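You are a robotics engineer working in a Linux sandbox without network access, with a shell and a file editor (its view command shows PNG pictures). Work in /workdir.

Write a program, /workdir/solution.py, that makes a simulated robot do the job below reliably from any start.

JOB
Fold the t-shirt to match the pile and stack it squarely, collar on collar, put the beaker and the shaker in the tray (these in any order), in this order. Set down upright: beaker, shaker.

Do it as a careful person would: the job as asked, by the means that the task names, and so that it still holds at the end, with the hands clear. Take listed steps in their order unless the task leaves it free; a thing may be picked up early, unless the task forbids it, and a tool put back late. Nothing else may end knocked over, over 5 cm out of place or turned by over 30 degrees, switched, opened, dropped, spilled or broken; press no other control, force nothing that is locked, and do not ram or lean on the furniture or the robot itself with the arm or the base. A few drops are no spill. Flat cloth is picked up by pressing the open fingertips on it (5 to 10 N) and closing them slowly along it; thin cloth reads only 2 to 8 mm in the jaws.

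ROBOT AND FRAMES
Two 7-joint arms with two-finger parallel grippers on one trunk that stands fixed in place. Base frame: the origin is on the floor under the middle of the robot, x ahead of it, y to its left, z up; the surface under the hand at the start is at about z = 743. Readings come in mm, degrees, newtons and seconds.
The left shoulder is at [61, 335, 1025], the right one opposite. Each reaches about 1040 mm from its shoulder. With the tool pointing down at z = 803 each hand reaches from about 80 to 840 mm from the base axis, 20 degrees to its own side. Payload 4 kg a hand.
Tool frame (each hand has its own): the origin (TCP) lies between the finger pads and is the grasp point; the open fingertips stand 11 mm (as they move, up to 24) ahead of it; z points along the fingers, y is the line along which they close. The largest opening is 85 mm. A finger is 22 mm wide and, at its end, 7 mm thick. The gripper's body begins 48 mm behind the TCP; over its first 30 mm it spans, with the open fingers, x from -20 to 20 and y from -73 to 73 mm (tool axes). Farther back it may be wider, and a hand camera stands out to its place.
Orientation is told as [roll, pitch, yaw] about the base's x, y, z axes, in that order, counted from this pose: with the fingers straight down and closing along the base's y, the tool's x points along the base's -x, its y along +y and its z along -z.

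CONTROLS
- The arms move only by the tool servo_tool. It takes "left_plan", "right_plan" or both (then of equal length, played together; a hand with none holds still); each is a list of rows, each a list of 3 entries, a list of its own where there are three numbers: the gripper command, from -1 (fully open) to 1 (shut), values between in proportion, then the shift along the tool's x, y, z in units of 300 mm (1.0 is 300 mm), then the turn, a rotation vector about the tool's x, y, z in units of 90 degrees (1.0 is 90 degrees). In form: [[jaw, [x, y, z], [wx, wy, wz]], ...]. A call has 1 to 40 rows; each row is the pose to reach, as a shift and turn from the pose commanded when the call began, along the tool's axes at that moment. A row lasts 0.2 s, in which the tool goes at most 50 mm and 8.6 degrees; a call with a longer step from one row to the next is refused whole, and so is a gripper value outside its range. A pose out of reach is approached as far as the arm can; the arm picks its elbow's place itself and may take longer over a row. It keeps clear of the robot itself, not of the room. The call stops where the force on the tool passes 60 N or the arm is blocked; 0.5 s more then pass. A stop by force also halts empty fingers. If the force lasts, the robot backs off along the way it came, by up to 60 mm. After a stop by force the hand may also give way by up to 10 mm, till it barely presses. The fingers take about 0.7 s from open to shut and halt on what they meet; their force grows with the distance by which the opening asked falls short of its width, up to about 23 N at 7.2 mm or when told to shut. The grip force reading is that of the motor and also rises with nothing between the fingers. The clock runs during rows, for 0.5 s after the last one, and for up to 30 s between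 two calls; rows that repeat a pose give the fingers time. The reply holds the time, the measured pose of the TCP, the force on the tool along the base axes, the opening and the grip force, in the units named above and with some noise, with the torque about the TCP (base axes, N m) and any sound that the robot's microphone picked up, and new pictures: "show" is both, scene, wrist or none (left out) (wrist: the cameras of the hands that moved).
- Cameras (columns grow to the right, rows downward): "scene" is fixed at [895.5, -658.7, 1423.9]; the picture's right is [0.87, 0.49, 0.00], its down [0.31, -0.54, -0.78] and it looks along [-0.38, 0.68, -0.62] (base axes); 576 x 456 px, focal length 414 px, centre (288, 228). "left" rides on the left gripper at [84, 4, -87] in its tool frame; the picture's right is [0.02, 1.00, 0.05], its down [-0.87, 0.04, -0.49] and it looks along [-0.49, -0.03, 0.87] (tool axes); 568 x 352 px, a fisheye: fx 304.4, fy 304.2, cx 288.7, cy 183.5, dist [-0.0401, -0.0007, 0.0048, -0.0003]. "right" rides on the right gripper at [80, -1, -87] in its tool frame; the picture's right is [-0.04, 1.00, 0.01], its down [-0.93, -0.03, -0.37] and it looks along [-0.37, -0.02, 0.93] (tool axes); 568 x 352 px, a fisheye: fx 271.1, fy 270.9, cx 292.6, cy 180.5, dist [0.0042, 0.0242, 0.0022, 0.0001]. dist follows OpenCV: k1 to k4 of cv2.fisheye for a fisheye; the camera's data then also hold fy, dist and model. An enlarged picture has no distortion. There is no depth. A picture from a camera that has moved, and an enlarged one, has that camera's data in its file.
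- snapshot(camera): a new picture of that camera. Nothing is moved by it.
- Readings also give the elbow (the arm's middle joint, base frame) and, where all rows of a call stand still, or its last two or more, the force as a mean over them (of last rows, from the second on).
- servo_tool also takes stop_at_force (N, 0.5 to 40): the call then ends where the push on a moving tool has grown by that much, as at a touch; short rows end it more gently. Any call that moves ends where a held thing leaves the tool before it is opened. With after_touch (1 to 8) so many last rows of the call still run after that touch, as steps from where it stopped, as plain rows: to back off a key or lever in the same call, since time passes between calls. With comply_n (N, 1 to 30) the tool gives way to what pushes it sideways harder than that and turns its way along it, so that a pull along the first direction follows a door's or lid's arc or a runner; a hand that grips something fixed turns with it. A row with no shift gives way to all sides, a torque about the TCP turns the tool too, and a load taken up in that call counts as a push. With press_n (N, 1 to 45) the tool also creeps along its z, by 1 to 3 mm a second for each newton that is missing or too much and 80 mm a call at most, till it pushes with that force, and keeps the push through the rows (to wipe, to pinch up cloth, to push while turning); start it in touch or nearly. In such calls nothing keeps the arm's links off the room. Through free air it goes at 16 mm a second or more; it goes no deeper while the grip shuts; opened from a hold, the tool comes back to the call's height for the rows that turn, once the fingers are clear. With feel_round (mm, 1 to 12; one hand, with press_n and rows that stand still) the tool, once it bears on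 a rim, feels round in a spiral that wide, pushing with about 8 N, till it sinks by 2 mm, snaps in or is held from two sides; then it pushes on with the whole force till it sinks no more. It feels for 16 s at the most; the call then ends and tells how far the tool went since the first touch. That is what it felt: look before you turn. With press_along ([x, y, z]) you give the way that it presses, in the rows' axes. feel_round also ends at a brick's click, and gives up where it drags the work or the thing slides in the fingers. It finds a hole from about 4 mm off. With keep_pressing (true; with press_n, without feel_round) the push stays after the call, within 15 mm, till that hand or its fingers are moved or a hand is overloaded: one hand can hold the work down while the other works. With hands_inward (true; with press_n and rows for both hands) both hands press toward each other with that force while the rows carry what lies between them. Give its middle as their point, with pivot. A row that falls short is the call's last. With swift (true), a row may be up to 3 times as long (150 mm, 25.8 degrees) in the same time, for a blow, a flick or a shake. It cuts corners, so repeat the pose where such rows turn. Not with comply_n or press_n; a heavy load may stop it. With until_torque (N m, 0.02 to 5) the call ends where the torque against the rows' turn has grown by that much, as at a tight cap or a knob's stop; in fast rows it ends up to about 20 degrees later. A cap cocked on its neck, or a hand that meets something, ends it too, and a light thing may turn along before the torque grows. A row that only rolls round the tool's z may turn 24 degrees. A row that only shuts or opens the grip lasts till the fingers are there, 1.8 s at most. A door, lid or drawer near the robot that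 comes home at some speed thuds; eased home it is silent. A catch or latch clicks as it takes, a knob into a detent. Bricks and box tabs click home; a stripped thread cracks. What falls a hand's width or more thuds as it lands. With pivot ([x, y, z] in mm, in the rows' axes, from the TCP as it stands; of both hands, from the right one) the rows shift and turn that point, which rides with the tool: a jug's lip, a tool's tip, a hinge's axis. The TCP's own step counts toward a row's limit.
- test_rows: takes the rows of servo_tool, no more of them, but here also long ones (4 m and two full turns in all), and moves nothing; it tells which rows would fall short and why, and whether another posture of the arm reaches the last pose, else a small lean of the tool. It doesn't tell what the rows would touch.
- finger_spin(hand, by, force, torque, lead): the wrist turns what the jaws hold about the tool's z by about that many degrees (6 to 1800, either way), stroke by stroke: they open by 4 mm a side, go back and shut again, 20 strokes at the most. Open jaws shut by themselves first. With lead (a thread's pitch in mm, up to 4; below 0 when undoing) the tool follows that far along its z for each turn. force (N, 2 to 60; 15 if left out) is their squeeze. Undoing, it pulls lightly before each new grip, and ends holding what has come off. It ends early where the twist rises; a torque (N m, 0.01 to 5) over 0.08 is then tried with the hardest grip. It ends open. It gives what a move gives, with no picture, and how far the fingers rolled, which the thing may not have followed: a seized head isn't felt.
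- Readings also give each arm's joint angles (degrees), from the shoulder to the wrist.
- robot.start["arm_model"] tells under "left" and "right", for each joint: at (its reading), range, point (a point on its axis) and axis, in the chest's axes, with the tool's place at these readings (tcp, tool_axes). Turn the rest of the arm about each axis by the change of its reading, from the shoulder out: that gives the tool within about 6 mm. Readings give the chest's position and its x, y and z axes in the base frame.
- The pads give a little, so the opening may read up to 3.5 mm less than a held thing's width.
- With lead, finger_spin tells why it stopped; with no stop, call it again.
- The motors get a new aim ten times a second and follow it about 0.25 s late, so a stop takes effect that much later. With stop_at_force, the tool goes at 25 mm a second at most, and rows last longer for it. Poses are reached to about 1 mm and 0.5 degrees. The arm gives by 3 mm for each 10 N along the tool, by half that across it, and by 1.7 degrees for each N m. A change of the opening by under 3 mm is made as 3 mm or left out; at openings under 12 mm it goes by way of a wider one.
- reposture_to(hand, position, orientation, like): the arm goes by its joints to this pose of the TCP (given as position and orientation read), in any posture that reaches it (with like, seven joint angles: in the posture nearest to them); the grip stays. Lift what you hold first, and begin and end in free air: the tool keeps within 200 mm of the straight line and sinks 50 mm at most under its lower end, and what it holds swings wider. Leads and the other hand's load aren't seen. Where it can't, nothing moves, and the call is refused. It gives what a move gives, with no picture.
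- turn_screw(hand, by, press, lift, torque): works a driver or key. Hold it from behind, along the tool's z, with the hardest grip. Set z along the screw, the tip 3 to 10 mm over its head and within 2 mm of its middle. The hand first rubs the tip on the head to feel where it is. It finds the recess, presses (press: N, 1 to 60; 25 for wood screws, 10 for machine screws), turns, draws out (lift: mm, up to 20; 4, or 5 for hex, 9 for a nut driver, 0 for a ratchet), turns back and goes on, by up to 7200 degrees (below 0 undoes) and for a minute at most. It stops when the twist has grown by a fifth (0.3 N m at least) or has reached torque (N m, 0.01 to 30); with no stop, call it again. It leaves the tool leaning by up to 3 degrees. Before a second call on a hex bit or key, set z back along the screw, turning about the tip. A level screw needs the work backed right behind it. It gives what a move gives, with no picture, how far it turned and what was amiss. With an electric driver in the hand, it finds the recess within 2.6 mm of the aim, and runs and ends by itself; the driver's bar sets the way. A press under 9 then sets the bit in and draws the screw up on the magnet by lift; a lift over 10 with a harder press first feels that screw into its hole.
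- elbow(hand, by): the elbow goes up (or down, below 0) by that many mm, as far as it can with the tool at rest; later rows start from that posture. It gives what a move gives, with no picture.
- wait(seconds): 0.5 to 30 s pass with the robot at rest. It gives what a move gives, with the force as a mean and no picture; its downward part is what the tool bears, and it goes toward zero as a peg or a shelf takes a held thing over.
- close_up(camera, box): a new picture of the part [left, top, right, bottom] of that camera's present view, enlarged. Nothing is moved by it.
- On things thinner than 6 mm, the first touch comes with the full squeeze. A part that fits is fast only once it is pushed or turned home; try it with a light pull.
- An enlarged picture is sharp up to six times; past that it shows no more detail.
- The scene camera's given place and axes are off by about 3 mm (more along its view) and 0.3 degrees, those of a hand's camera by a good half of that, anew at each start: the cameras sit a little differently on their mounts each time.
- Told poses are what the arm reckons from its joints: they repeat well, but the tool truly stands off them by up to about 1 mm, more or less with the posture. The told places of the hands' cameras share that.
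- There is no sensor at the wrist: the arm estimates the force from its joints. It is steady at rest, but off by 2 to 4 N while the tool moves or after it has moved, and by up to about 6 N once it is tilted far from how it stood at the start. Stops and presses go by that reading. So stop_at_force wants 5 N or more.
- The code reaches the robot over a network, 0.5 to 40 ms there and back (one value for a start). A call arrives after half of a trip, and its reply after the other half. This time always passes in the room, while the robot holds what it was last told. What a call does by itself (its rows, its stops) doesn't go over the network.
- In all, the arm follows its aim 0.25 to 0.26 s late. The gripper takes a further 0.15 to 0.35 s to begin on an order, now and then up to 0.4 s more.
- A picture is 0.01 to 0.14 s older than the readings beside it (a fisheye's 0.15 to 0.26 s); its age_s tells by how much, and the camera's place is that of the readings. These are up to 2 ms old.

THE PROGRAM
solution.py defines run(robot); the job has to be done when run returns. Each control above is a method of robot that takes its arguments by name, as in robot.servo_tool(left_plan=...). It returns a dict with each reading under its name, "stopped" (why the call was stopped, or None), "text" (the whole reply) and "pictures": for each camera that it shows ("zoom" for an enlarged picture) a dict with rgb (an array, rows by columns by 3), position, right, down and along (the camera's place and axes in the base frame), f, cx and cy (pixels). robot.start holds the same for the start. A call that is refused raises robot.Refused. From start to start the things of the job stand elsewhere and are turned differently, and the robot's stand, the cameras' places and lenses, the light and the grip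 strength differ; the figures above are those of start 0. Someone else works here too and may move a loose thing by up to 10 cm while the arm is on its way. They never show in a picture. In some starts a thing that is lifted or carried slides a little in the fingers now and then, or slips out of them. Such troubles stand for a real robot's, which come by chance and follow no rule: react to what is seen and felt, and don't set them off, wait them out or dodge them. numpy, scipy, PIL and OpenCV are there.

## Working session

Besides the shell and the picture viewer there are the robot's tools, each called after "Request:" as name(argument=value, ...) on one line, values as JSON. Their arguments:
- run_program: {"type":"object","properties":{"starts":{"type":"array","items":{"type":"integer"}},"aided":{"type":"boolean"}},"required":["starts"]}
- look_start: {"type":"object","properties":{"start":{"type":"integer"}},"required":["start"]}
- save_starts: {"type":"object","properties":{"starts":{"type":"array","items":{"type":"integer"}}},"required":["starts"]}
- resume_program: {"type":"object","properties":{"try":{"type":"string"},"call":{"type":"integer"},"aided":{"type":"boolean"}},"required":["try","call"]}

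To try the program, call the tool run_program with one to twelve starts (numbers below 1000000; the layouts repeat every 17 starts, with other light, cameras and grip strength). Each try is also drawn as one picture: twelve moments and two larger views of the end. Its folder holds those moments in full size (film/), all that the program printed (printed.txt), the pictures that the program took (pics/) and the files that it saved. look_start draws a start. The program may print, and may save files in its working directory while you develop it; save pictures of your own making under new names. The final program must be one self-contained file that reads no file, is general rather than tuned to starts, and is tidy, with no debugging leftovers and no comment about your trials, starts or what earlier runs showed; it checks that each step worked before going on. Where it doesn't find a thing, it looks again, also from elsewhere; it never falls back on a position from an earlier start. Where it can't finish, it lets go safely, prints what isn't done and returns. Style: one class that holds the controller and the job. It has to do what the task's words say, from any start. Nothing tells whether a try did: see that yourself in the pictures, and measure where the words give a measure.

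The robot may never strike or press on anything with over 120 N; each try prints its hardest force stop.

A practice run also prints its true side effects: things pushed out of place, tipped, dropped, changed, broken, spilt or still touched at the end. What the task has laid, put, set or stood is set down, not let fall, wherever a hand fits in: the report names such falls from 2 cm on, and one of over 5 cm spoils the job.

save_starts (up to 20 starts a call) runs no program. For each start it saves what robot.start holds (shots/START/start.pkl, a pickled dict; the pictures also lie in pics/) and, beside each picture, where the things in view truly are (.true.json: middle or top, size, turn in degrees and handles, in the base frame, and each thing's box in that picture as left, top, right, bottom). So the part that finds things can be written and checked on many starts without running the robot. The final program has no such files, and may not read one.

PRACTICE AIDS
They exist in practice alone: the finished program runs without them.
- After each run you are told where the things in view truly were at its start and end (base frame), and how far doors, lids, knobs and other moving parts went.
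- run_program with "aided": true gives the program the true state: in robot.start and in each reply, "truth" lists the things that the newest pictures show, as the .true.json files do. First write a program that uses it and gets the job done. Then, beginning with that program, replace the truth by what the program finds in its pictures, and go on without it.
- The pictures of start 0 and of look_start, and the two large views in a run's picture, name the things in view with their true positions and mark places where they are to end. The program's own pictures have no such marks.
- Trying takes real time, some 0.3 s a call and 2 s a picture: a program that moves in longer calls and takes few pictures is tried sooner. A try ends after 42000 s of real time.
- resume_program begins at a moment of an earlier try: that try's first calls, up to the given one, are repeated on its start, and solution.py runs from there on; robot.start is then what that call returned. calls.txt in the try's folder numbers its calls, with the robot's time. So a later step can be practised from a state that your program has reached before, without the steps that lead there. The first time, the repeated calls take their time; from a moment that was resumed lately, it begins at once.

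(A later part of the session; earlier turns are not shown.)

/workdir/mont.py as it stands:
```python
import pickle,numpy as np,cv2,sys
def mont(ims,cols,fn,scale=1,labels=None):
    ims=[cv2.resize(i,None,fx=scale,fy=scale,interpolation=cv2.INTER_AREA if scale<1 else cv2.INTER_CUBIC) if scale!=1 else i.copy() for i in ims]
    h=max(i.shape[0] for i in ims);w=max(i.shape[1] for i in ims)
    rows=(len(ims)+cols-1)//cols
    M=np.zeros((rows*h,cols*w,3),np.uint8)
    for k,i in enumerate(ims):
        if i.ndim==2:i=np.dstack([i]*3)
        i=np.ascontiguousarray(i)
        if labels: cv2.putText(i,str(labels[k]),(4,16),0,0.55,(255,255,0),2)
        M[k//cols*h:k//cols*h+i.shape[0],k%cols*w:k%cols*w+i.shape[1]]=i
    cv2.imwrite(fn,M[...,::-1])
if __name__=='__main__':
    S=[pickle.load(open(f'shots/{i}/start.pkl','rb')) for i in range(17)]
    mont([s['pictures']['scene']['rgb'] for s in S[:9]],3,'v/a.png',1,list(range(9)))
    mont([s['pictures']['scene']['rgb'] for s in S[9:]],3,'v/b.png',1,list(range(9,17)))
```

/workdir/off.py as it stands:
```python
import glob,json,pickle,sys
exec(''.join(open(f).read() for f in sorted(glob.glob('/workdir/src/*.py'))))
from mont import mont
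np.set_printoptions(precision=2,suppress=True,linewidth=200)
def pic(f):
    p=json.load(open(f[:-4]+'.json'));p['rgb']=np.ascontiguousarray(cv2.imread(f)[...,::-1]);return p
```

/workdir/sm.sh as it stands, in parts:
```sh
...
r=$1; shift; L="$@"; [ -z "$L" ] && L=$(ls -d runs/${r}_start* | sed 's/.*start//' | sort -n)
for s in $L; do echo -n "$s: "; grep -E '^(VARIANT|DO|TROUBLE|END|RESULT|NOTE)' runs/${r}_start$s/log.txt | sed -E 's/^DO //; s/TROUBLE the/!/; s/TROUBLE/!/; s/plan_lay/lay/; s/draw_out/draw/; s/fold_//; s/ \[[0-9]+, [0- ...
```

```bash
cd /workdir && awk '/^DO fold_over 118/,/^DO fold_over 139/' runs/017_start3/log.txt | cut -c1-330 | head -40; cat src/40_cups.py
```

```text
DO fold_over 118
#119 repos reposture<approach<pinch w1108 t252.3 R[725,-165] h169.9 [-1,0,0] g85.0 F[ 0.  -0.1  0.7] j[14,62,2,23,-2,95,-14]
  REFUSED reposture_to ['reposture', 'approach', 'pinch'] it found no way there; nothing moved
#120 repos reposture<approach<pinch w1110 t255.4 L[500,-110] h169.6 [-1,30,0] g85.0 F[-2.3 -1.8 -0.5] j[59,36,1,85,34,47,-78]
#121 servo travel<pinch<carry_cloth w1111 t257.0 L[497,-217] h78.5 [-1,30,0] g25.9 F[ 0.2 -1.7  2.9] j[64,53,2,68,33,49,-82] R[746,-161] h60.1 [-1,0,0] g25.9 F[ 1.2 -0.6  0.3] j[13,69,-2,27,2,83,-16]
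#122 wait rest<travel<pinch w1112 t258.0 L[497,-217] h78.8 [-1,30,0] g25.9 F[ 0.3 -1.8  2.9] j[64,53,2,68,33,49,-82] R[746,-161] h59.7 [-1,0,0] g25.9 F[ 0.8 -0.3  0.1] j[13,69,-2,27,2,83,-16]
#123 servo travel<pinch<carry_cloth w1113 t258.7 L[497,-217] h78.7 [-1,30,0] g25.9 F[ 0.1 -1.8  2.8] j[64,53,2,68,33,49,-82]
#124 servo travel<pinch<carry_cloth w1113 t259.8 L[497,-216] h119.2 [-1,30,-1] g25.9 F[-2.  -0.4  1.7] j[62,50,-2,66,35,53,-82]
  REFUSED reposture_to ['reposture', 'approach', 'travel'] it found no way there; nothing moved
#125 repos reposture<approach<travel w1115 t261.4 L[500,-110] h170.2 [-1,30,0] g25.9 F[-1.5 -1.4  0. ] j[57,36,-2,85,36,47,-79]
#126 servo travel<pinch<carry_cloth w1116 t263.0 L[497,-214] h78.3 [-1,30,0] g25.9 F[-1.7 -0.9  2.2] j[63,54,-1,68,37,50,-84]
#127 servo travel<pinch<carry_cloth w1119 t268.0 L[497,-214] h121.8 [-1,30,0] g25.9 F[ 0.  -0.7  0.1] j[40,90,-115,64,134,115,-88]
  REFUSED reposture_to ['reposture', 'approach', 'travel'] it found no way there; nothing moved
#128 repos reposture<approach<travel w1125 t277.4 L[500,-110] h170.1 [-1,30,0] g25.9 F[-0.6 -1.8  1.1] j[57,36,0,85,35,47,-78]
#129 servo travel<pinch<carry_cloth w1127 t278.9 L[497,-215] h78.9 [-1,30,0] g25.9 F[-0.9  0.4  0.7] j[64,53,1,68,35,49,-83]
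TROUBLE the left hand does not get to its place
#130 servo travel<see_shirt<see_shirt w1127 t280.0 L[497,-214] h114.9 [-1,30,0] g25.9 F[-1.5 -2.2  2.5] j[63,50,0,67,34,53,-80] R[734,-163] h150.6 [-1,0,0] g25.9 F[1.  0.2 1.1] j[14,64,-2,22,2,94,-15]
#131 wait rest<travel<see_shirt w1128 t281.0 L[497,-214] h114.1 [-1,30,0] g25.9 F[-1.7 -2.1  2.4] j[63,51,0,67,34,53,-80] R[734,-163] h150.5 [-1,0,0] g25.9 F[1.7 0.6 1.5] j[14,64,-2,22,2,94,-15]
#132 servo travel<see_shirt<see_shirt w1129 t282.3 L[497,-210] h117.8 [-1,30,0] g85.0 F[-1.3 -2.9  1.6] j[63,50,0,68,34,52,-80]
#133 servo travel<see_shirt<see_shirt w1131 t285.1 R[483,-156] h400.8 [-1,25,0] g85.0 F[ 0.2 -1.4  0. ] j[28,3,-4,87,14,70,-36]
#134 servo travel<see_shirt<see_shirt w1132 t286.0 L[497,-210] h200.8 [-1,30,0] g85.0 F[-0.6 -2.2  2.1] j[62,45,-2,61,31,63,-74]
#135 repos reposture<approach<travel w1134 t290.1 L[489,140] h399.8 [-1,25,0] g85.0 F[-0.2  0.1  0.3] j[35,4,3,86,13,69,-34]
#136 servo travel<see_shirt<see_shirt w1135 t291.0 L[490,140] h399.9 [-1,25,0] g85.0 F[-0.6 -0.3 -0.3] j[35,4,3,86,13,69,-34]
#137 wait rest<look<see_shirt w1136 t292.0 L[490,140] h400.1 [-1,25,0] g85.0 F[-0.6 -0.2 -0.3] j[35,4,3,86,13,69,-34] R[483,-156] h400.6 [-1,25,0] g85.0 F[ 0.  -1.4  0.9] j[28,3,-4,87,14,70,-36]
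#138 close look<see_shirt<see_shirt w1136
#139 close look<see_shirt<see_shirt w1137
SEE 139 area 141712 rect [444,442]
DO fold_over 139
    # ------------------------------------------------------------------ beaker and shaker

    def cup_height(self, name):
        return CUPS[name] * self.radii[name]

    def measure_cup(self, view, name):
        """Axis and radius of a standing cup in a slanting view: the beaker by its rim, the shaker by its foot."""
        mask = view["beaker" if name == "beaker" else "brown"] & self.table & ~self.places["pile"]
        parts = [part for part in blobs(filled(morph(mask, cv2.MORPH_CLOSE, 8)), 500)
                 if name == "beaker" or (part & self.places["tray"]).sum() < 0.5 * part.sum()]
        if not parts:
            return None
        part = min(parts, key=lambda part: distance(middle(part), self.cups[name]))
        rays = outline(part) - view["eye"][:2]
        toward = unit(rays.mean(0))
        angles = np.arctan2(rays @ left_of(toward), rays @ toward)
        if np.ptp(angles) > 1.2:
            return None
        spread = np.sin(np.ptp(angles) / 2)
        toward = heading(bearing(toward) + np.degrees(angles.max() + angles.min()) / 2)
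        if name == "beaker":
            far, eye_height = (rays @ toward).max(), view["eye"][2] - self.table_z
            away = far / (1 + spread + CUPS[name] * spread * far / eye_height)
            return view["eye"][:2] + away * toward, away * spread
        away = ((rays @ toward).min() - CELL) / (1 - spread)
        return view["eye"][:2] + away * toward, away * spread + 0.75 * CELL

    def cup_top(self, hand, name):
        """Where the round top of a standing cup shows under the hand, near its known place; or None."""
        view = self.look(hand, self.cups[name], 120)
        eye = view["eye"]
        scale = 1 / (1 - self.cup_height(name) / (eye[2] - self.table_z))
        expected = eye[:2] + scale * (self.cups[name] - eye[:2])
        slopes = np.stack(np.gradient(np.log(cv2.GaussianBlur(view["rgb"], (0, 0), 0.8)), axis=(0, 1)), -1)
        spokes = np.array([heading(angle) for angle in range(0, 360, 10)])
        shifts = np.mgrid[-50:51:2, -50:51:2].reshape(2, -1).T
        fits = []
        for size in scale * self.radii[name] * np.arange(0.85, 1.15, 0.03):
            edges = np.abs((sample(slopes, expected + shifts[:, None] + size * spokes) * spokes[:, None]).sum(-1))
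            scores = np.minimum(edges.max(-1) / 0.06, 1).mean(1)
            fits.append((scores.max(), scores.argmax()))
        score, best = max(fits)
        return self.cups[name] + shifts[best] / scale if score > 0.55 else None

    def sight_cup(self, hand, name):
        """Measure a cup from close by, from a side where nothing stands before it, or else from above."""
        place = self.cups[name]
        room = clearance_map(self.tall_things(name))
        sides = []
        for angle in range(0, 360, 30):
            try:
                at = self.overhead(hand, place + 190 * heading(angle), 170)
            except Trouble:
                continue
            if -0.75 - (at[LEAN] - 25) / 30 < heading(angle) @ heading(at[TURN]) < 0.15:
                sides.append((min(sample(room, place + 60 * heading(angle)), 60) - at[LEAN] / 5, at))
        for _, at in sorted(sides, key=lambda side: -side[0])[:3]:
            self.travel(**{hand: at})
            cup = self.measure_cup(self.look(hand, place, 170), name)
            if cup and 20 < cup[1] < 36:
                self.cups[name], self.radii[name] = cup
                return
        self.find_cup_top(hand, name)

    def find_cup_top(self, hand, name):
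        self.travel(**{hand: self.overhead(hand, self.cups[name], 170)})
        place = self.cup_top(hand, name)
        if place is None:
            raise Trouble(f"the {name} was not found standing")
        self.cups[name] = place

    def see_lying(self, hand, name):
        """The bearing from foot to top of a cup that lies on its side; None if it does not.

        The beaker's top is the end with the sharp corners, the shaker's the one with the shiny cap.
        """
        radius = self.radii[name]
        for _ in range(2):
            self.travel(**{hand: self.overhead(hand, self.cups[name], 200)})
            view = self.look(hand, self.cups[name], 130, radius)
            mask = view[name] | (view["brown"] & (clearance_map(self.places["tray"]) > 16) & (name == "shaker"))
            mask = morph(mask & self.table & ~self.tall_things(name), cv2.MORPH_CLOSE, 12)
            parts = blobs(morph(mask, cv2.MORPH_OPEN, 12), 1.8 * radius ** 2)
            if not parts:
                return None
            body = hull(mask & morph(parts[0], cv2.MORPH_DILATE, 10))
            centre = self.cups[name] = middle(body)
        border = outline(body) - centre

        def extent(angle):
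            return (border @ heading(angle)).max()

        def streaks(angle):
            band = np.dstack(np.mgrid[5:12:2, -0.8 * radius:0.8 * radius:2]) + [extent(angle), 0]
            return np.ptp(sample(view["rgb"][..., 1], centre + turned(band, angle)).mean(0))

        if name == "beaker":
            top = max(range(0, 360, 3), key=lambda angle: extent(angle + 45) + extent(angle - 45) - extent(angle) / 2)
        else:
            top = max(bearing(rectangle(border)[1]) + np.arange(0, 360, 90), key=streaks)
        self.cups[name] = centre + (LYING_SHARE * self.cup_height(name) - extent(top + 180)) * heading(top)
        return top

    def tall_things(self, apart_from):
        """A map of what a low hand must keep off."""
        mask = self.places["pile"] | self.places.get("shirt", False)
        for name, place in self.cups.items():
            if name != apart_from:
                mask = mask | (np.linalg.norm(GRID - place, axis=-1) < 32)
        return mask

    def cup_holds(self, hand, point, rotations, room):
        """Poses with a point between the pads, one for each rotation of the hand, and their merits."""
        poses = np.zeros((len(rotations), 7))
        poses[:, TURN:GAP], poses[:, GAP] = rotations.as_euler("ZYX", degrees=True) * [1, -1, 1], OPEN
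        off_line = wrap(poses[:, TURN] - self.azimuth(hand, point))
        poses[:, TURN], axes = self.azimuth(hand, point) + off_line, tool_axes(poses)
        poses[:, :3] = point + PAD * axes[..., 2]
        fingers = point + box_corners((-14, 14), (-68, -45, 45, 68), (0,)) @ axes.transpose(0, 2, 1)
        balls, ease = self.arm_balls(hand, poses), self.ease(hand, poses)
        heights = balls[..., 2] - ARM_RADII - self.table_z
        space = np.c_[sample(room, fingers), np.maximum(sample(room, balls) - ARM_RADII + 25, heights - 60)].min(1)
        merits = (np.minimum(space, 35) + np.minimum(ease, 8) - np.abs(off_line) / 15
                  - np.abs(poses[:, LEAN]) / 4 - np.abs(poses[:, ROLL]))
        return poses, np.where((ease > 0) & (space > 4) & (heights.min(1) > 4) & (poses[:, LEAN] > -42), merits, -np.inf)

    def low_route(self, hand, start, goal, room):
        """Corners of a way across the table that keeps off tall things and within reach."""
        step = 5
        points, space = GRID[::step, ::step], room[::step, ::step]
        reach = np.linalg.norm(points - self.shoulder[hand][:2], axis=-1)
        limit = max(700, *(distance(end, self.shoulder[hand][:2]) for end in (start, goal)))
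        inside = clearance_map(~self.table)[::step, ::step]
        cost = (1 + (np.maximum(95 - space, 0) / 14) ** 3 + np.maximum(reach - limit, 0) / 4
                + np.maximum(60 - inside, 0)).ravel()
        index = np.arange(cost.size).reshape(space.shape)
        pairs = [(index[1:], index[:-1]), (index[:, 1:], index[:, :-1]),
                 (index[1:, 1:], index[:-1, :-1]), (index[1:, :-1], index[:-1, 1:])]
        a, b = (np.concatenate([pair[k].ravel() for pair in pairs]) for k in (0, 1))
        points = points.reshape(-1, 2)
        weights = (cost[a] + cost[b]) * np.linalg.norm(points[a] - points[b], axis=1)
        first, node = (np.linalg.norm(points - end, axis=1).argmin() for end in (start, goal))
        _, before = dijkstra(coo_matrix((weights, (a, b)), (cost.size,) * 2), directed=False,
                             indices=first, return_predecessors=True)
        route = [goal]
        while node != first:
            node = before[node]
            route.append(points[node])
        return cv2.approxPolyDP(np.float32([start, *route[::-1]]), 10, False)[:, 0]

    def plan_carry(self, hand, name, goal, holds=UPRIGHT_HOLDS, changes=SPINS, heights=None):
        """Poses that take a cup low over the table to a goal and whether that way is free; None if this hand cannot.

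        The hand begins in one of the rotations given as holds, and undergoes one of the changes on its
        way. The heights are those of the gripped point at the start and at the goal.
        """
        room = clearance_map(self.tall_things(name))
        route = self.low_route(hand, self.cups[name], goal, np.minimum(room, clearance_map(self.places["tray"]) + 45))
        route = np.vstack([resample(route, 22), goal])
        heights = heights or [GRIP_SHARE * self.cup_height(name)] * 2
        route = np.c_[route, self.table_z + np.linspace(*heights, len(route))]
        shares = np.clip(np.linspace(-0.3, 1.3, len(route)), 0, 1)[:, None]
        (firsts, merits), best, best_merit = self.cup_holds(hand, route[0], holds, room), None, -np.inf
        for index in np.flatnonzero(np.isfinite(merits)):
            lasts, gains = self.cup_holds(hand, route[-1], changes * holds[index], room)
            gains -= np.abs(lasts[:, TURN] - firsts[index, TURN]) / 20
            for end in np.argsort(-gains)[:3]:
                path = firsts[index] + shares * (lasts[end] - firsts[index])
                path[:, :3] = route + PAD * tool_axes(path)[..., 2]
                if merits[index] + gains[end] > best_merit and self.ease(hand, path).min() > -2:
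                    best, best_merit = (path, sample(room, route).min() > 30), merits[index] + gains[end]
        return best

    def grip_cup(self, hand, name, grip):
        """Come down on a cup from above it and close the fingers; tells whether they hold it."""
        self.move(speed=25, stop_at_force=9, **{hand: grip})
        if self.at[hand][Z] > grip[Z] + 10:
            return False
        self.move(**{hand: [changed(self.at[hand], gap=gap) for gap in np.linspace(OPEN, 2 * self.radii[name] - 12, 7)]})
        self.set_gap(0, hand)
        if self.gap(hand) < 35:
            self.set_gap(OPEN, hand)
        return self.holds(hand)

    def put_cup(self, hand, name, path, free):
        """Carry the gripped cup along a path, lower it till it touches and let go."""
        width, floor, hover = self.gap(hand), path[-1][Z], changed(path[-1], gap=0, up=CUP_LIFT)
        lifted = [changed(at, gap=0, up=CUP_LIFT if free else 125) for at in path]
        for speed, part in ((60, lifted[:1]), (100, [*lifted[1:], hover])):
            if self.gap(hand) > width - 15:
                self.move(speed=speed, **{hand: part})
        self.rest()
        held, arrived = self.gap(hand) > width - 15, self.arrived(hand, hover)
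        self.cups[name] = (self.at[hand][:3] - PAD * tool_axes(self.at[hand])[:, 2])[:2]
        if held and sample(self.places["tray"], path[[0, -1]]).tolist() == [False, True] and not self.tray_below(hand):
            self.put_cup(hand, name, path[::-1], free)
            raise Trouble("the tray has been moved")
        if held:
            self.move(speed=12, stop_at_force=6, **{hand: changed(self.at[hand], z=floor - 12)})
            self.move(**{hand: [changed(self.at[hand], gap=gap) for gap in np.linspace(width - 4, min(width + 20, OPEN), 5)]})
            self.rest()
        self.move(speed=100, **{hand: [changed(self.at[hand], up=50), self.above(hand, self.at[hand], 150)]})
        if not (held and arrived):
            raise Trouble(f"the {name} did not get to its place")

    def tray_below(self, hand):
        """Whether the tray's rim still shows where it was seen, around the cups that hide parts of it."""
        view = self.look(hand, middle(self.places["tray"]), 130)
        rim = outline(self.places["tray"])
        for place, height in product(self.cups.values(), range(0, 130, 20)):
            rim = rim[np.linalg.norm(raised(view, rim, self.table_z, height) - place, axis=-1) > 36]
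        misses = sample(clearance_map(view["brown"]), rim[sample(view["seen"], rim)]) > 9
        return misses.sum() <= 0.3 * len(misses)

    def carry_cup(self, hand, name, goal):
        """Pick up a standing cup and stand it at the goal; False if this hand cannot."""
        for attempt in range(4):
            before = self.cups[name]
            self.sight_cup(hand, name)
            plan = self.plan_carry(hand, name, goal)
            if plan is None:
                return False
            self.travel(**{hand: self.above(hand, plan[0][0], 105)})
            top = self.cup_top(hand, name)
            if top is None or distance(top, self.cups[name]) > 10:
                if attempt == 0 or distance(before, self.cups[name]) > 8:
                    continue
            if self.grip_cup(hand, name, plan[0][0]):
                self.put_cup(hand, name, *plan)
                return True
        raise Trouble(f"the {name} could not be gripped")

    def plan_righting(self, name, top):
        """A hand and its carry that stand a lying cup up, or else lay it where that can be done."""
        radius = self.radii[name]
        upright = SPINS * Rotation.from_rotvec([*(88 * heading(top - 90)), 0], degrees=True)
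        for (stand, askew), hand in product(((True, [0]), (False, [0]), (False, [-25, 25])), HANDS):
            goal = self.free_place(name, self.cups[name], [hand], reach=600)
            angles = product(top + np.add.outer([0, 180], askew).ravel(), range(-20, 21, 10), range(-55, 36, 15))
            holds = Rotation.from_euler("ZXY", list(angles), degrees=True)
            if stand:
                plan = self.plan_carry(hand, name, goal, holds, upright, (radius, LYING_SHARE * self.cup_height(name)))
            else:
                across = spins(self.azimuth(hand, goal) - top + np.array([90, -90]))
                plan = self.plan_carry(hand, name, goal, holds, across, (radius, radius))
            if plan:
                return hand, plan
        raise Trouble(f"the {name} lies where no hand can stand it up")

    def stand_up(self, name):
        """If a cup lies on its side, stand it up again."""
        for _ in range(6):
            hand = min(HANDS, key=lambda hand: distance(self.cups[name], self.shoulder[hand][:2]))
            self.go_home(OTHER[hand])
            top = self.see_lying(hand, name)
            if top is None:
                return
            hand, (path, free) = self.plan_righting(name, top)
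            self.go_home(OTHER[hand])
            self.approach(hand, path[0])
            self.travel(**{hand: self.above(hand, path[0], 85)})
            if self.grip_cup(hand, name, path[0]):
                self.put_cup(hand, name, path, free)
        raise Trouble(f"the {name} would not stand")

    def free_place(self, name, wish, hands, reach=830, allowed=True):
        """The clear place nearest to a wished one that these hands reach."""
        room = clearance_map(self.tall_things(name) | self.places["tray"])
        cost = np.linalg.norm(GRID - wish, axis=-1) + 6 * np.maximum(90 - room, 0)
        for hand in hands:
            cost += 4 * np.maximum(np.linalg.norm(GRID - self.shoulder[hand][:2], axis=-1) - reach, 0)
        cost[~(allowed & (clearance_map(~self.table) > 75) & (room > 50))] = np.inf
        return to_points(np.unravel_index(cost.argmin(), MAP_SHAPE))

    def bring_cup(self, name, goal):
        """Stand a cup at a goal on the right, if need be passing it from hand to hand by way of the table."""
        self.go_home("left")
        if self.plan_carry("right", name, goal) and self.carry_cup("right", name, goal):
            return
        self.go_home("right")
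        wish = self.spot(220, self.on_table(self.pile["centre"])[1] + 280)
        passed = self.carry_cup("left", name, self.free_place(name, wish, HANDS))
        self.go_home("left")
        if not (passed and self.carry_cup("right", name, goal)):
            raise Trouble(f"no hand can carry the {name}")

    def clear_the_table(self):
        """Stand the cups beyond the tray, where the shirt cannot sweep them over."""
        for _ in range(7):
            beyond, along = self.on_table(middle(self.places["tray"]))
            in_the_way = [name for name in CUPS if self.on_table(self.cups[name])[1] > self.lane()[0] - 45]
            if not in_the_way:
                return
            name = min(in_the_way, key=lambda name: self.on_table(self.cups[name])[1])
            wish = self.spot(beyond + 130, along + 145 - 125 * len(in_the_way))
            aside = self.on_table(GRID)[..., 1] < self.lane()[0] - 85
            self.bring_cup(name, self.free_place(name, wish, ["right"], allowed=aside))
            self.take_stock()
        raise Trouble("the cups could not be moved out of the shirt's way")

    def fill_tray(self):
        """Stand the beaker and the shaker side by side in the tray."""
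        for _ in range(5):
            centre, axis, length, width = self.find_tray()
            outside = [name for name in CUPS if (np.abs(turned(self.cups[name] - centre, -bearing(axis)))
                                                 > np.array([length, width]) / 2 - self.radii[name] + 3).any()]
            if not outside:
                return
            name = min(outside, key=lambda name: distance(self.cups[name], centre))
            other = self.cups["shaker" if name == "beaker" else "beaker"]
            ends = [centre + side * (length / 4 - 3) * axis for side in (1, -1)]
            self.bring_cup(name, max(ends, key=lambda end: distance(end, other)))
            self.stand_up(name)
            self.find_cup_top("right", name)
        raise Trouble("the cups would not stand in the tray")
```

```bash
cd /workdir && cat mm.py mz.py st.py cr.py | head -80; ls runs/017_start3 | tr '\n' ' '; python st.py 017 3 9 13 15 16
```

```text
import sys,cv2,glob,numpy as np
from mont import mont
# mm.py RUN [scale] [first] [last] [starts..]: rows of shirt maps, cropped round the shirt
run=sys.argv[1];scale=float(sys.argv[2]) if len(sys.argv)>2 else 1
a=int(sys.argv[3]) if len(sys.argv)>3 else 0;b=int(sys.argv[4]) if len(sys.argv)>4 else 99
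ds=[f'runs/{run}_start{i}' for i in sys.argv[5:]] or sorted(glob.glob(f'runs/{run}_*'),key=lambda d:int(d.split('start')[1].split('_')[0]))
rows=[sorted(glob.glob(d+'/map*.jpg'))[a:b] for d in ds];rows=[r for r in rows if r];n=min(max(map(len,rows)),int(1800/(300*scale)));ims=[];lab=[]
for r in rows:
    for f in r:
        m=np.load(f.replace('map','see').replace('.jpg','.npz'))['mask'][::-1,::-1];p=np.argwhere(m);c=(p.min(0)+p.max(0))//2
        im=np.pad(cv2.imread(f)[...,::-1],((150,150),(150,150),(0,0)));ims.append(im[c[0]:c[0]+300,c[1]:c[1]+300]);lab.append(f.split('start')[1].replace('/map',':')[:-4])
    k=-len(r)%n;ims+=[np.zeros((300,300,3),np.uint8)]*k;lab+=['']*k
mont(ims,n,'v/a.png',scale,lab)
import sys,cv2,numpy as np,glob
from mont import mont
# mz.py RUN COLS HALF SCALE start:n ...   (n<0 counts from the end)
run,cols,h,sc=sys.argv[1],int(sys.argv[2]),int(sys.argv[3]),float(sys.argv[4]);ims=[];lab=[]
for a in sys.argv[5:]:
    s,n=a.split(':');L=sorted(glob.glob(f'runs/{run}_start{s}/map*.jpg'))
    try: f=L[int(n)] if int(n)<0 else [x for x in L if int(x[-7:-4])<=int(n)][-1]
    except IndexError: continue
    m=np.load(f.replace('map','see').replace('.jpg','.npz'))['mask'][::-1,::-1];p=np.argwhere(m);c=(p.min(0)+p.max(0))//2
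    im=np.pad(cv2.imread(f)[...,::-1],((h,h),(h,h),(0,0)));ims.append(im[c[0]:c[0]+2*h,c[1]:c[1]+2*h]);lab.append(s+':'+f[-7:-4])
mont(ims,cols,'v/a.png',sc,lab)
# st.py RUN starts..: flat, strip, packet and stack of each start
import re,subprocess,sys
a=[]
for s in sys.argv[2:]:
    t=open(f'/workdir/runs/{sys.argv[1]}_start{s}/log.txt').read()
    a.append([f'{s}:'+(re.findall(r'DO '+k+r' (\d+)',t) or ['-1'])[-1] for k in ('fold_sides','fold_across','stack')]+[f'{s}:-1'])
subprocess.run(['python','mz.py',sys.argv[1],str(len(a)),'130',str(min(1.0,7/len(a)))]+[x[i] for i in range(4) for x in a])
from off import *
import re
def I(v): return str(np.rint(np.asarray(v, float)).astype(int).tolist()).replace(' ', '')
def ext(m,neck,a):
    b=turned(outline(m)-neck,-a); return np.array([[b[np.abs(b[:,0]-x)<10,1].max(),b[np.abs(b[:,0]-x)<10,1].min()] for x in (50,130,220,310,395)])
for d in sorted(glob.glob(f'runs/{sys.argv[1]}_start*'),key=lambda d:int(d.split('start')[1])):
    T=open(d+'/log.txt').read(); S=sorted(glob.glob(d+'/see*.npz'))
    for n in re.findall(r'DO fold_sides (\d+)',T):
        F=[np.load(f) for f in S if int(f[-7:-4])>=int(n)][:4]
        if len(F)<3: continue
        try:
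            b=match_shirt(F[0]['mask']); n0,a0=b['neck'],b['angle']
            B,N=ring(outline(F[1]['mask']),6); n1,a1=settle_guess(cKDTree(B),N,n0,a0)
            e1=ext(F[1]['mask'],n1,a1); s=0 if e1[1,0]<-e1[1,1] else 1; e2=ext(F[2]['mask'],n1,a1); e0=ext(F[0]['mask'],n0,a0)
            o=f"{d[14:]} {'LR'[s]} sl{I(e0[1])} hem{I(e0[4])} shift{I(turned(n1-n0,-a0))} {a1-a0:.1f} first{I(np.abs(e1[:,s]))} moved{I(e2[:,s]-e1[:,s])} width{I(e2[:,0]-e2[:,1])}"
            if len(F)>3 and F[3]['mask'].sum()*4<50000:
                x2,x3=(turned(outline(F[k]['mask'])-n1,-a1)[:,0] for k in (2,3)); o+=f' strip{I([x2.min(),x2.max()])} packet{I([x3.min(),x3.max()])}'
                if len(F[3]['truth']): o+=f" hem,neck{I(turned(F[2]['truth'][:,:2]-n1,-a1)[[0,1,4],0])}{I(turned(F[3]['truth'][:,:2]-n1,-a1)[[0,1,4],0])}"
            print(o)
        except Exception as e: print(d,str(e)[:40])
calls.txt film film.png log.txt map079.jpg map088.jpg map104.jpg map118.jpg map139.jpg map160.jpg map178.jpg map196.jpg map217.jpg map235.jpg map253.jpg map267.jpg map284.jpg map298.jpg map313.jpg map332.jpg meta.pkl pics printed.txt see079.npz see088.npz see104.npz see118.npz see139.npz see160.npz see178.npz see196.npz see217.npz see235.npz see253.npz see267.npz see284.npz see298.npz see313.npz see332.npz solution.py 
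```

View /workdir/v/a.png

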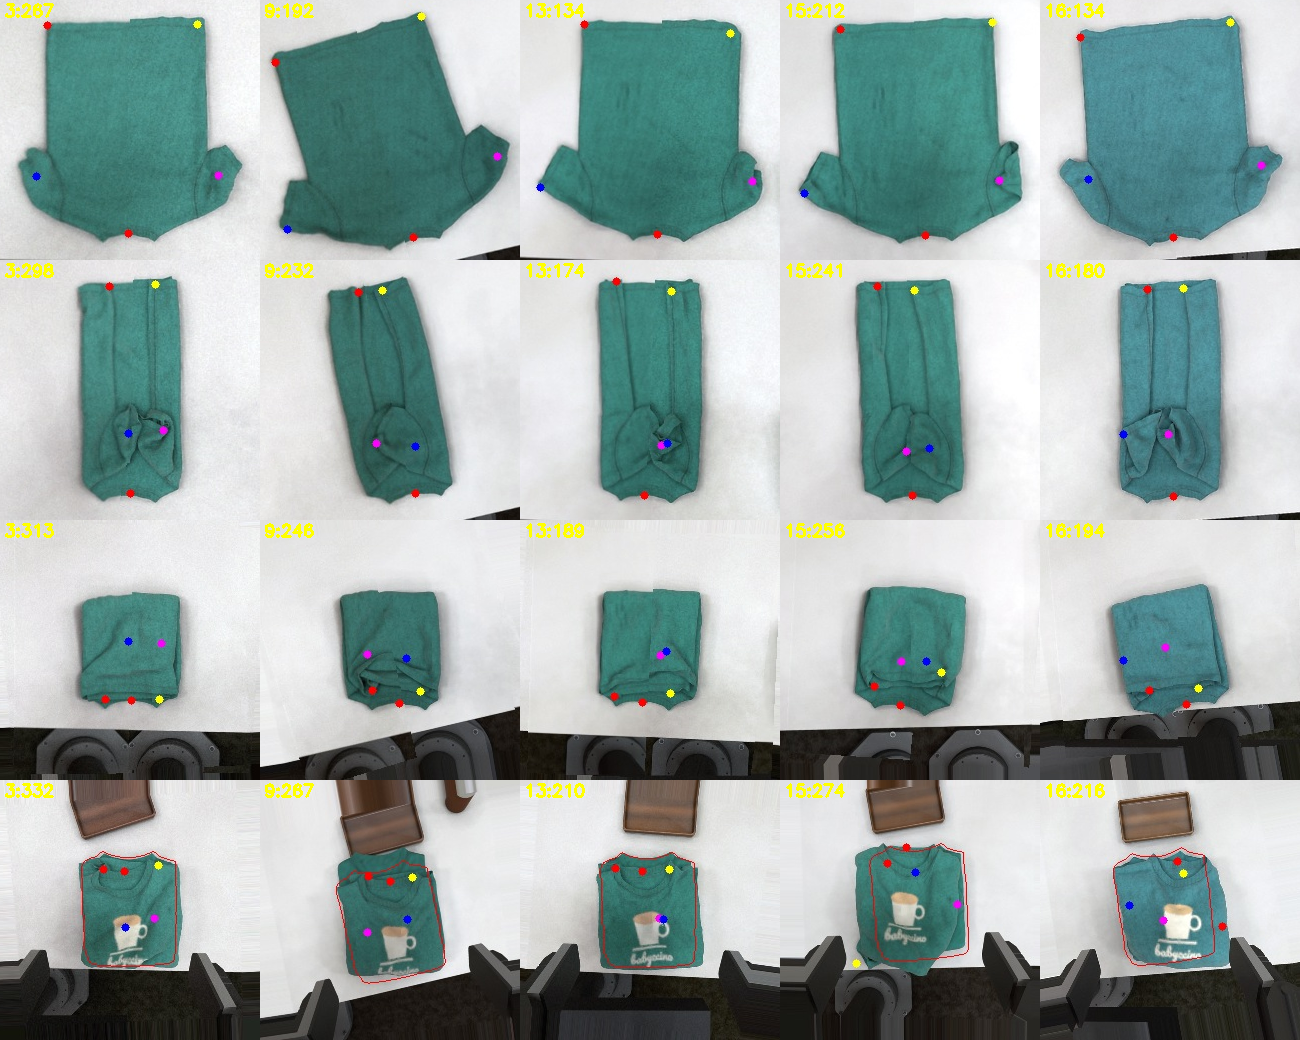

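```bash
cd /workdir && cat pz.py; for s in 3 9 13; do grep -E '^#[0-9]+ (close|snaps)' runs/017_start$s/log.txt | grep -E 'see_folded|judge' | cut -c1-60; done; python pz.py 017 3 0.9 3:332 9:267 13:210 3:335 9:270 13:213
```

```text
import sys,cv2,glob,pickle,numpy as np
from mont import mont
# pz.py RUN COLS SCALE start:call ... : the robot's own pictures by call number
run,cols,sc=sys.argv[1],int(sys.argv[2]),float(sys.argv[3]);ims=[];lab=[]
for a in sys.argv[4:]:
    s,n=a.split(':');d=f'runs/{run}_start{s}'
    M=pickle.load(open(d+'/meta.pkl','rb'));P=[p for p in sorted(glob.glob(d+'/pics/*.png')) if '/000_' not in p]
    k=[i for i,m in enumerate(M) if m['n']==int(n)][0]
    ims.append(cv2.imread(P[k])[...,::-1]);lab.append(a)
mont(ims,cols,'v/a.png',sc,lab)
#23 close look<see_folded<see_folded w33
#318 close look<see_folded<see_folded w1946
#332 close look<see_folded<see_folded w2200
#335 close look<judge<main w2204
#23 close look<see_folded<see_folded w35
#251 close look<see_folded<see_folded w3360
#267 close look<see_folded<see_folded w3627
#270 close look<judge<main w3633
#23 close look<see_folded<see_folded w33
#194 close look<see_folded<see_folded w1913
#210 close look<see_folded<see_folded w2285
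#213 close look<judge<main w2290
```

View /workdir/v/a.png

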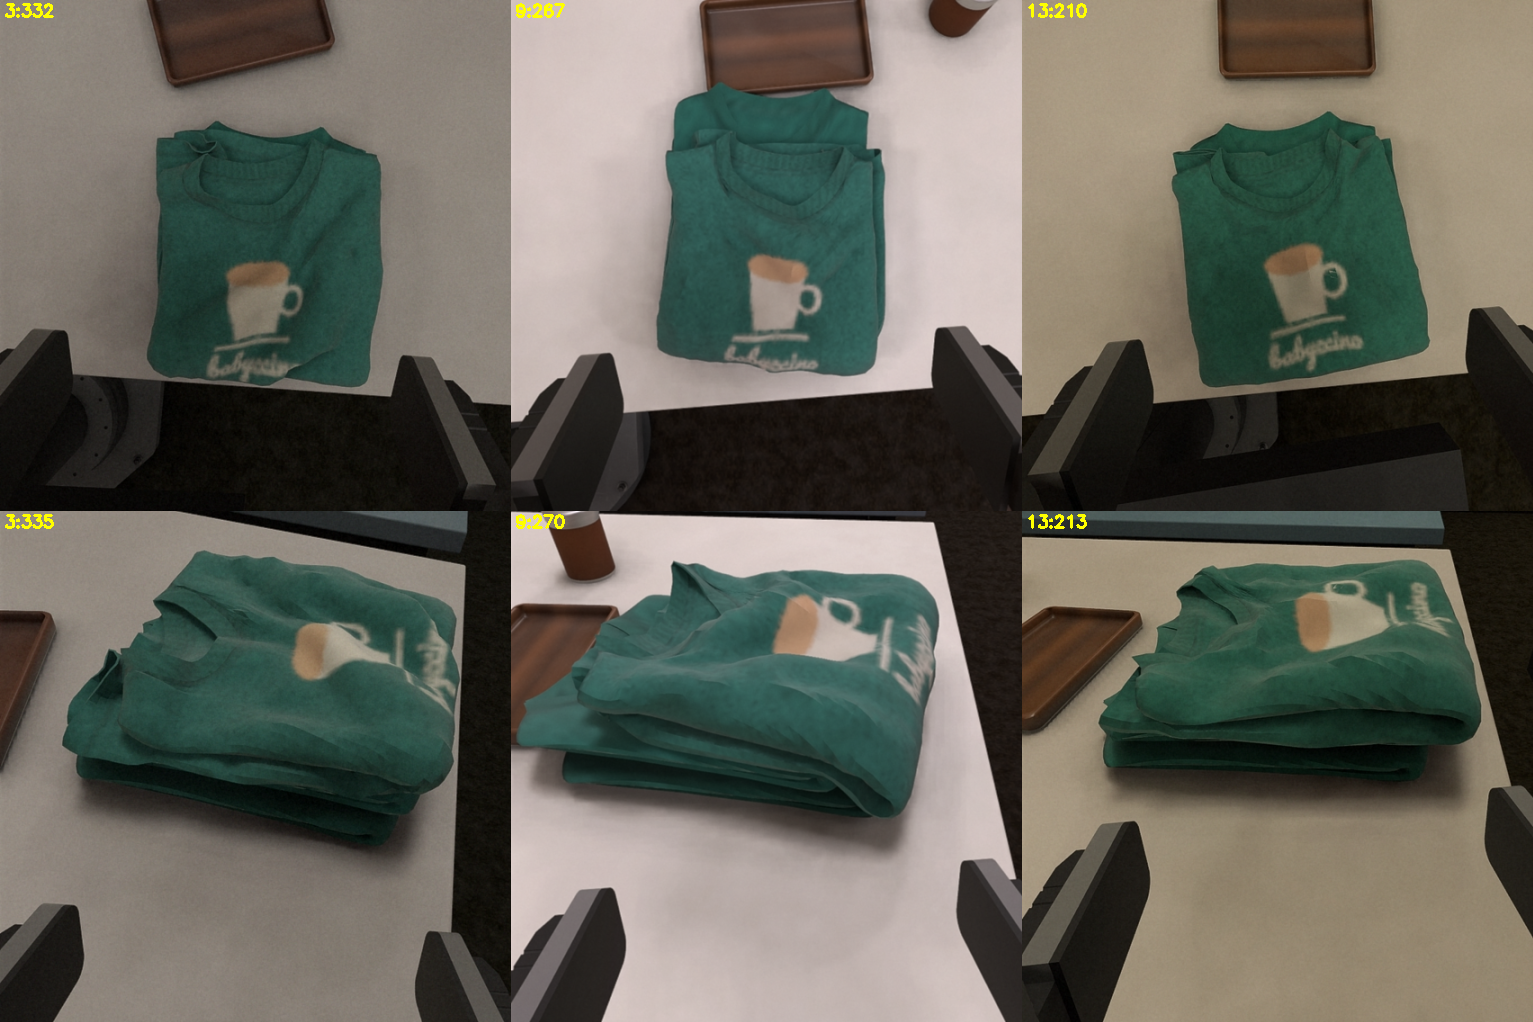

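```bash
cd /workdir && for s in 9 3 13; do awk '/^DO stack/,/^RESULT/' runs/017_start$s/log.txt | sed -E 's/ j\[[^]]*\]//g' | cut -c1-230 | head -24; grep -E 'feel<survey' runs/017_start$s/log.txt | tail -1 | cut -c1-150; echo; done
```

```text
DO stack 251 [231,195,93] -10.9
#252 repos reposture<approach<pinch w3364 t535.4 L[399,97] h170.0 [-88,7,0] g85.3 F[0.2 1.  0.4]
#253 repos reposture<approach<pinch w3370 t545.4 R[398,-52] h169.2 [-88,0,0] g85.3 F[ 2.4 -0.2  1.3]
#254 servo travel<pinch<carry_cloth w3371 t546.8 L[399,98] h61.4 [-88,8,0] g48.4 F[-0.7  1.4  2.1] R[398,-54] h60.3 [-88,0,0] g48.4 F[ 1.1 -0.2  0.9]
#255 servo pinch<carry_cloth<stack w3378 t548.1 L[400,97] h9.8 [-88,7,0] g48.4 F[1.1 1.9 4. ] R[399,-54] h7.8 [-88,0,0] g48.4 F[0.9 0.3 1.4]
      shirt [[408,76,767],[395,-34,744],[468,75,745],[461,-4,745]] neck[370,11,733] open0.29 top39
#256 servo pinch<carry_cloth<stack w3479 t555.2 L[400,96] h9.3 [-88,8,0] g4.3 F[-0.4  1.1  7.7] R[400,-52] h8.3 [-88,0,0] g7.1 F[0.3 2.1 8.3]
      shirt [[396,75,763],[396,-34,754],[455,73,746],[448,-5,746]] neck[377,6,746] open0.26 top35
#257 servo follow<carry_cloth<stack w3550 t561.5 L[604,-397] h56.6 [-68,37,0] g4.1 F[0.5 0.8 2.3] R[646,-539] h54.3 [-78,0,0] g6.9 F[-2.1  1.4  5. ]
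      shirt [[628,-411,803],[639,-522,800],[534,-449,782],[577,-521,784]] neck[617,-488,799] open0.24 top82
#258 snaps let_go<carry_cloth<stack w3551
      shirt [[629,-411,802],[639,-522,800],[534,-449,782],[577,-521,784]] neck[617,-488,799] open0.24 top82
#259 snaps let_go<carry_cloth<stack w3551
#260 servo set_gap<let_go<let_go w3599 t564.7 L[604,-396] h55.2 [-68,37,0] g45.2 F[0.6 0.8 2.1] R[647,-538] h57.0 [-78,0,-1] g44.8 F[0.5 1.1 1.4]
      shirt [[612,-411,808],[652,-517,795],[526,-452,782],[570,-523,784]] neck[599,-491,802] open0.25 top85
#261 servo let_go<let_go<carry_cloth w3616 t566.3 L[666,-382] h116.9 [-68,43,2] g45.2 F[-0.3 -0.2  0.6] R[706,-525] h112.9 [-78,0,0] g44.8 F[ 0.4 -0.7  0.4]
      shirt [[663,-432,796],[661,-520,788],[551,-429,782],[576,-509,783]] neck[652,-476,785] open0.26 top80
#262 servo travel<go_home<fold_and_stack w3620 t570.7 L[324,341] h520.7 [0,30,0] g85.3 F[0.2 0.9 0.9]
#263 repos reposture<travel<go_home w3622 t574.2 L[323,342] h520.1 [0,30,0] g85.3 F[-0.3  1.   0.6]
#264 servo travel<see_folded<see_folded w3624 t576.5 R[546,-483] h300.2 [13,25,-1] g85.3 F[ 0.1  0.5 -0.9]
#265 repos reposture<travel<see_folded w3626 t580.1 R[545,-483] h299.6 [13,25,0] g85.3 F[ 0.5  0.2 -0.1]
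#266 wait rest<look<see_folded w3627 t581.1 L[323,342] h520.0 [0,30,0] g85.3 F[0.3 0.3 1.1] R[545,-483] h299.3 [13,25,0] g85.3 F[ 0.7  0.3 -0.1]
#267 close look<see_folded<see_folded w3627
FOLDED 267 [589,-476] 7.2 [254,198] 0.803
#20 servo feel<survey<survey w31 t41.2 R[572,-484] h37.5 [-17,0,0] g0.0 F[-1.9  0.9  3.9] j[-13,46,6,87,-6,47,4] STOP stopped in row 19 (right hand): 

DO stack 318 [227,200,91] 0.7
#319 repos reposture<approach<pinch w1952 t633.2 R[399,-89] h170.5 [-91,0,0] g85.0 F[ 1.2 -1.5  0.4]
#320 repos reposture<approach<pinch w1956 t638.2 L[395,59] h170.0 [-91,15,0] g85.0 F[-0.3  0.3  0.1]
#321 servo travel<pinch<carry_cloth w1956 t639.2 L[395,59] h63.2 [-91,15,0] g58.4 F[2.1 0.4 0.7] R[399,-89] h60.7 [-91,0,0] g58.4 F[ 0.3 -0.3  0.5]
#322 servo pinch<carry_cloth<stack w1967 t640.5 L[395,60] h9.7 [-90,15,0] g58.4 F[ 0.8  0.  -0.2] R[400,-89] h6.6 [-90,0,0] g58.4 F[ 1.5 -1.1  1.7]
      shirt [[371,38,751],[371,-73,755],[482,-75,759],[486,-9,756]] neck[368,-15,745] open0.28 top36
#323 servo pinch<carry_cloth<stack w2042 t644.7 L[397,58] h8.6 [-90,15,1] g7.3 F[-0.2  0.6  9.4] R[400,-88] h7.1 [-90,0,0] g6.6 F[ 2.5 -0.6  7.8]
      shirt [[393,40,752],[388,-80,748],[466,-75,759],[467,-9,756]] neck[360,-11,754] open0.26 top48
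#324 servo follow<carry_cloth<stack w2139 t650.4 L[477,-396] h56.7 [-90,30,-1] g6.3 F[0.6 0.2 0.2] R[472,-544] h55.1 [-91,0,0] g6.3 F[ 1.  -0.3  1.1]
      shirt [[473,-414,806],[460,-537,797],[390,-514,803],[396,-460,791]] neck[463,-463,823] open0.22 top96
#325 snaps let_go<carry_cloth<stack w2140
      shirt [[473,-414,805],[460,-537,796],[391,-514,804],[396,-460,791]] neck[463,-463,823] open0.22 top95
#326 snaps let_go<carry_cloth<stack w2142
      shirt [[474,-414,805],[460,-536,796],[390,-514,803],[396,-459,791]] neck[463,-463,822] open0.22 top95
#327 servo set_gap<let_go<let_go w2169 t651.8 L[478,-396] h54.1 [-91,30,0] g45.1 F[ 1.2  2.6 -0.5] R[472,-544] h53.7 [-91,0,0] g45.1 F[ 0.5 -1.5  1.3]
      shirt [[466,-415,808],[442,-536,799],[387,-514,804],[395,-460,790]] neck[437,-464,823] open0.23 top96
#328 servo let_go<let_go<carry_cloth w2191 t653.4 L[550,-395] h117.0 [-90,37,5] g45.5 F[ 1.2  0.2 -0.9] R[545,-544] h115.1 [-91,0,0] g45.1 F[ 1.2 -1.7 -0.3]
      shirt [[514,-419,816],[523,-528,805],[417,-520,804],[398,-461,791]] neck[511,-459,792] open0.27 top86
#329 servo travel<go_home<fold_and_stack w2197 t657.4 L[408,327] h518.6 [0,30,0] g85.0 F[-1.2 -2.2  3.6]
      shirt [[514,-418,816],[523,-528,805],[417,-520,804],[398,-461,791]] neck[511,-459,792] open0.27 top86
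#330 servo travel<see_folded<see_folded w2198 t659.8 R[409,-462] h299.8 [-1,25,0] g85.0 F[ 0.4 -0.3  0.1]
#331 wait rest<look<see_folded w2199 t660.9 L[408,327] h518.6 [0,30,0] g85.0 F[-0.4 -3.5  3.2] R[409,-462] h299.9 [-1,25,0] g85.0 F[ 0.6 -0.6  0.2]
#332 close look<see_folded<see_folded w2200
FOLDED 332 [432,-472] -0.0 [224,204] 0.796
#20 servo feel<survey<survey w30 t36.8 R[441,-472] h37.9 [-21,0,0] g0.0 F[ 0.  -0.9  2.6] j[-15,33,8,113,-8,34,8] STOP stopped in row 19 (right hand):

DO stack 194 [234,200,92] -0.7
#195 repos reposture<approach<pinch w1918 t448.3 L[369,116] h170.0 [87,0,0] g85.1 F[ 0.5  0.1 -0.8]
#196 repos reposture<approach<pinch w1922 t455.5 R[363,-36] h169.4 [-93,0,0] g85.1 F[ 2.4  2.  -0.3]
#197 servo travel<pinch<carry_cloth w1923 t456.6 L[369,117] h60.4 [87,0,0] g58.2 F[ 2.  -0.4 -1.3] R[363,-36] h59.7 [-93,0,0] g58.2 F[ 0.7 -1.   0.1]
#198 servo pinch<carry_cloth<stack w1931 t457.9 L[369,116] h7.0 [87,0,0] g58.2 F[ 1.2 -0.9 -0.8] R[363,-36] h7.8 [-93,0,0] g58.2 F[0.8 0.4 0.2]
      shirt [[345,108,753],[350,-4,752],[425,16,768],[434,5,751]] neck[332,52,746] open0.29 top35
#199 servo pinch<carry_cloth<stack w2083 t465.0 L[371,114] h6.7 [87,0,-1] g6.4 F[ 2.4 -1.2  8.2] R[365,-33] h8.6 [-93,-1,0] g8.3 F[1.  1.2 7.3]
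      shirt [[368,105,757],[360,-3,781],[407,19,768],[417,7,751]] neck[341,44,768] open0.25 top41
#200 servo follow<carry_cloth<stack w2181 t470.3 L[434,-246] h52.7 [87,0,1] g6.4 F[0.6 0.5 0.9] R[428,-401] h56.4 [-93,0,-1] g8.3 F[-1.5  0.3  3. ]
      shirt [[431,-255,803],[428,-369,829],[373,-346,790],[372,-355,808]] neck[412,-321,818] open0.23 top88
#201 wait rest<follow<carry_cloth w2207 t471.4 L[434,-246] h52.4 [87,0,1] g6.4 F[ 0.5 -0.1  1.4] R[428,-401] h56.5 [-93,0,-1] g8.3 F[-1.5  0.8  3.5]
      shirt [[431,-255,802],[428,-369,829],[373,-346,790],[372,-355,808]] neck[412,-321,818] open0.23 top88
#202 snaps let_go<carry_cloth<stack w2209
#203 snaps let_go<carry_cloth<stack w2211
#204 servo set_gap<let_go<let_go w2246 t473.3 L[434,-246] h52.3 [87,0,1] g45.4 F[ 2.2  0.5 -2.5] R[428,-402] h56.5 [-93,0,-1] g45.1 F[ 0.3 -1.1 -0.8]
      shirt [[429,-252,809],[456,-367,823],[374,-345,790],[370,-353,807]] neck[386,-320,816] open0.25 top89
#205 servo let_go<let_go<carry_cloth w2269 t474.8 L[506,-246] h113.4 [87,-4,-3] g45.4 F[ 0.4  1.1 -1.3] R[502,-401] h117.1 [-93,1,0] g45.1 F[ 1.  -1.6  0.3]
      shirt [[475,-258,804],[473,-365,794],[374,-345,790],[372,-354,807]] neck[468,-312,800] open0.27 top77
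#206 servo travel<go_home<fold_and_stack w2279 t478.6 L[365,324] h520.8 [0,30,0] g85.1 F[ 2.2  0.1 -1.7]
#207 repos reposture<travel<go_home w2282 t482.5 L[365,326] h520.0 [0,30,0] g85.1 F[ 1.9 -1.9 -2.2]
#208 servo travel<see_folded<see_folded w2283 t484.3 R[365,-325] h299.8 [-2,25,0] g85.1 F[ 0.3  0.2 -0.5]
#209 wait rest<look<see_folded w2284 t485.3 L[365,326] h520.0 [0,30,0] g85.1 F[ 0.4 -0.5 -1.9] R[365,-325] h300.2 [-3,25,0] g85.1 F[-1.1 -0.7  0.8]
#210 close look<see_folded<see_folded w2285
FOLDED 210 [389,-328] 1.8 [234,208] 0.799
#20 servo feel<survey<survey w30 t40.1 R[390,-323] h39.5 [1,0,0] g0.0 F[-0.4  0.   1.7] j[0,27,-1,127,0,26,0] STOP stopped in row 18 (right hand): the
```

```bash
cd /workdir && python pz.py 017 3 0.85 9:251 9:258 9:259 3:318 3:325 3:326 13:194 13:202 13:203; python - <<'E'
import json,glob
t=json.load(open(glob.glob('/workdir/shots/9/pics/*scene.true.json')[0]))
for x in (t if isinstance(t,list) else t.get('things',t)):
    print(json.dumps(x)[:700])
E
```

```text
{"name": "teal t-shirt", "centre": [448.0, 167.0, 764.0], "corners": [[349.0, 160.0, 733.0], [503.0, 81.0, 751.0], [545.0, 157.0, 773.0], [408.0, 270.0, 740.0]], "top_z": 840.0, "own_corners": [[442.0, 119.0, 733.0], [424.0, 183.0, 732.0], [394.0, 247.0, 733.0], [502.0, 111.0, 732.0]], "lies_open": 0.18, "neck": [429.0, 200.0, 783.0], "box": [304, 135, 356, 187]}
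{"name": "beaker", "centre": [526.0, 297.0, 757.0], "size": [52.0, 51.0, 53.0], "yaw": 75.0, "tilt": 0, "foot_top_z": [731.0, 784.0], "box": [364, 140, 381, 161]}
{"name": "tray", "top": [774.0, -459.0, 736.0], "size": [152.0, 84.0], "yaw": -75.0}
{"name": "shaker", "centre": [607.0, 30.0, 768.0], "size": [51.0, 51.0, 73.0], "yaw": 117.0, "tilt": 0, "foot_top_z": [731.0, 804.0], "box": [336, 189, 355, 217]}
{"name": "folded teal t-shirt", "centre": [572.0, -479.0, 762.0], "size": [189.0, 229.0, 21.0], "yaw": -78.0, "tilt": 0, "foot_top_z": [752.0, 773.0], "box": [150, 270, 258, 365]}
{"name": "folded teal t-shirt", "centre": [582.0, -474.0, 741.0], "size": [189.0, 229.0, 21.0], "yaw": -80.0, "tilt": 0, "foot_top_z": [729.0, 753.0], "box": [206, 301, 262, 368]}
```

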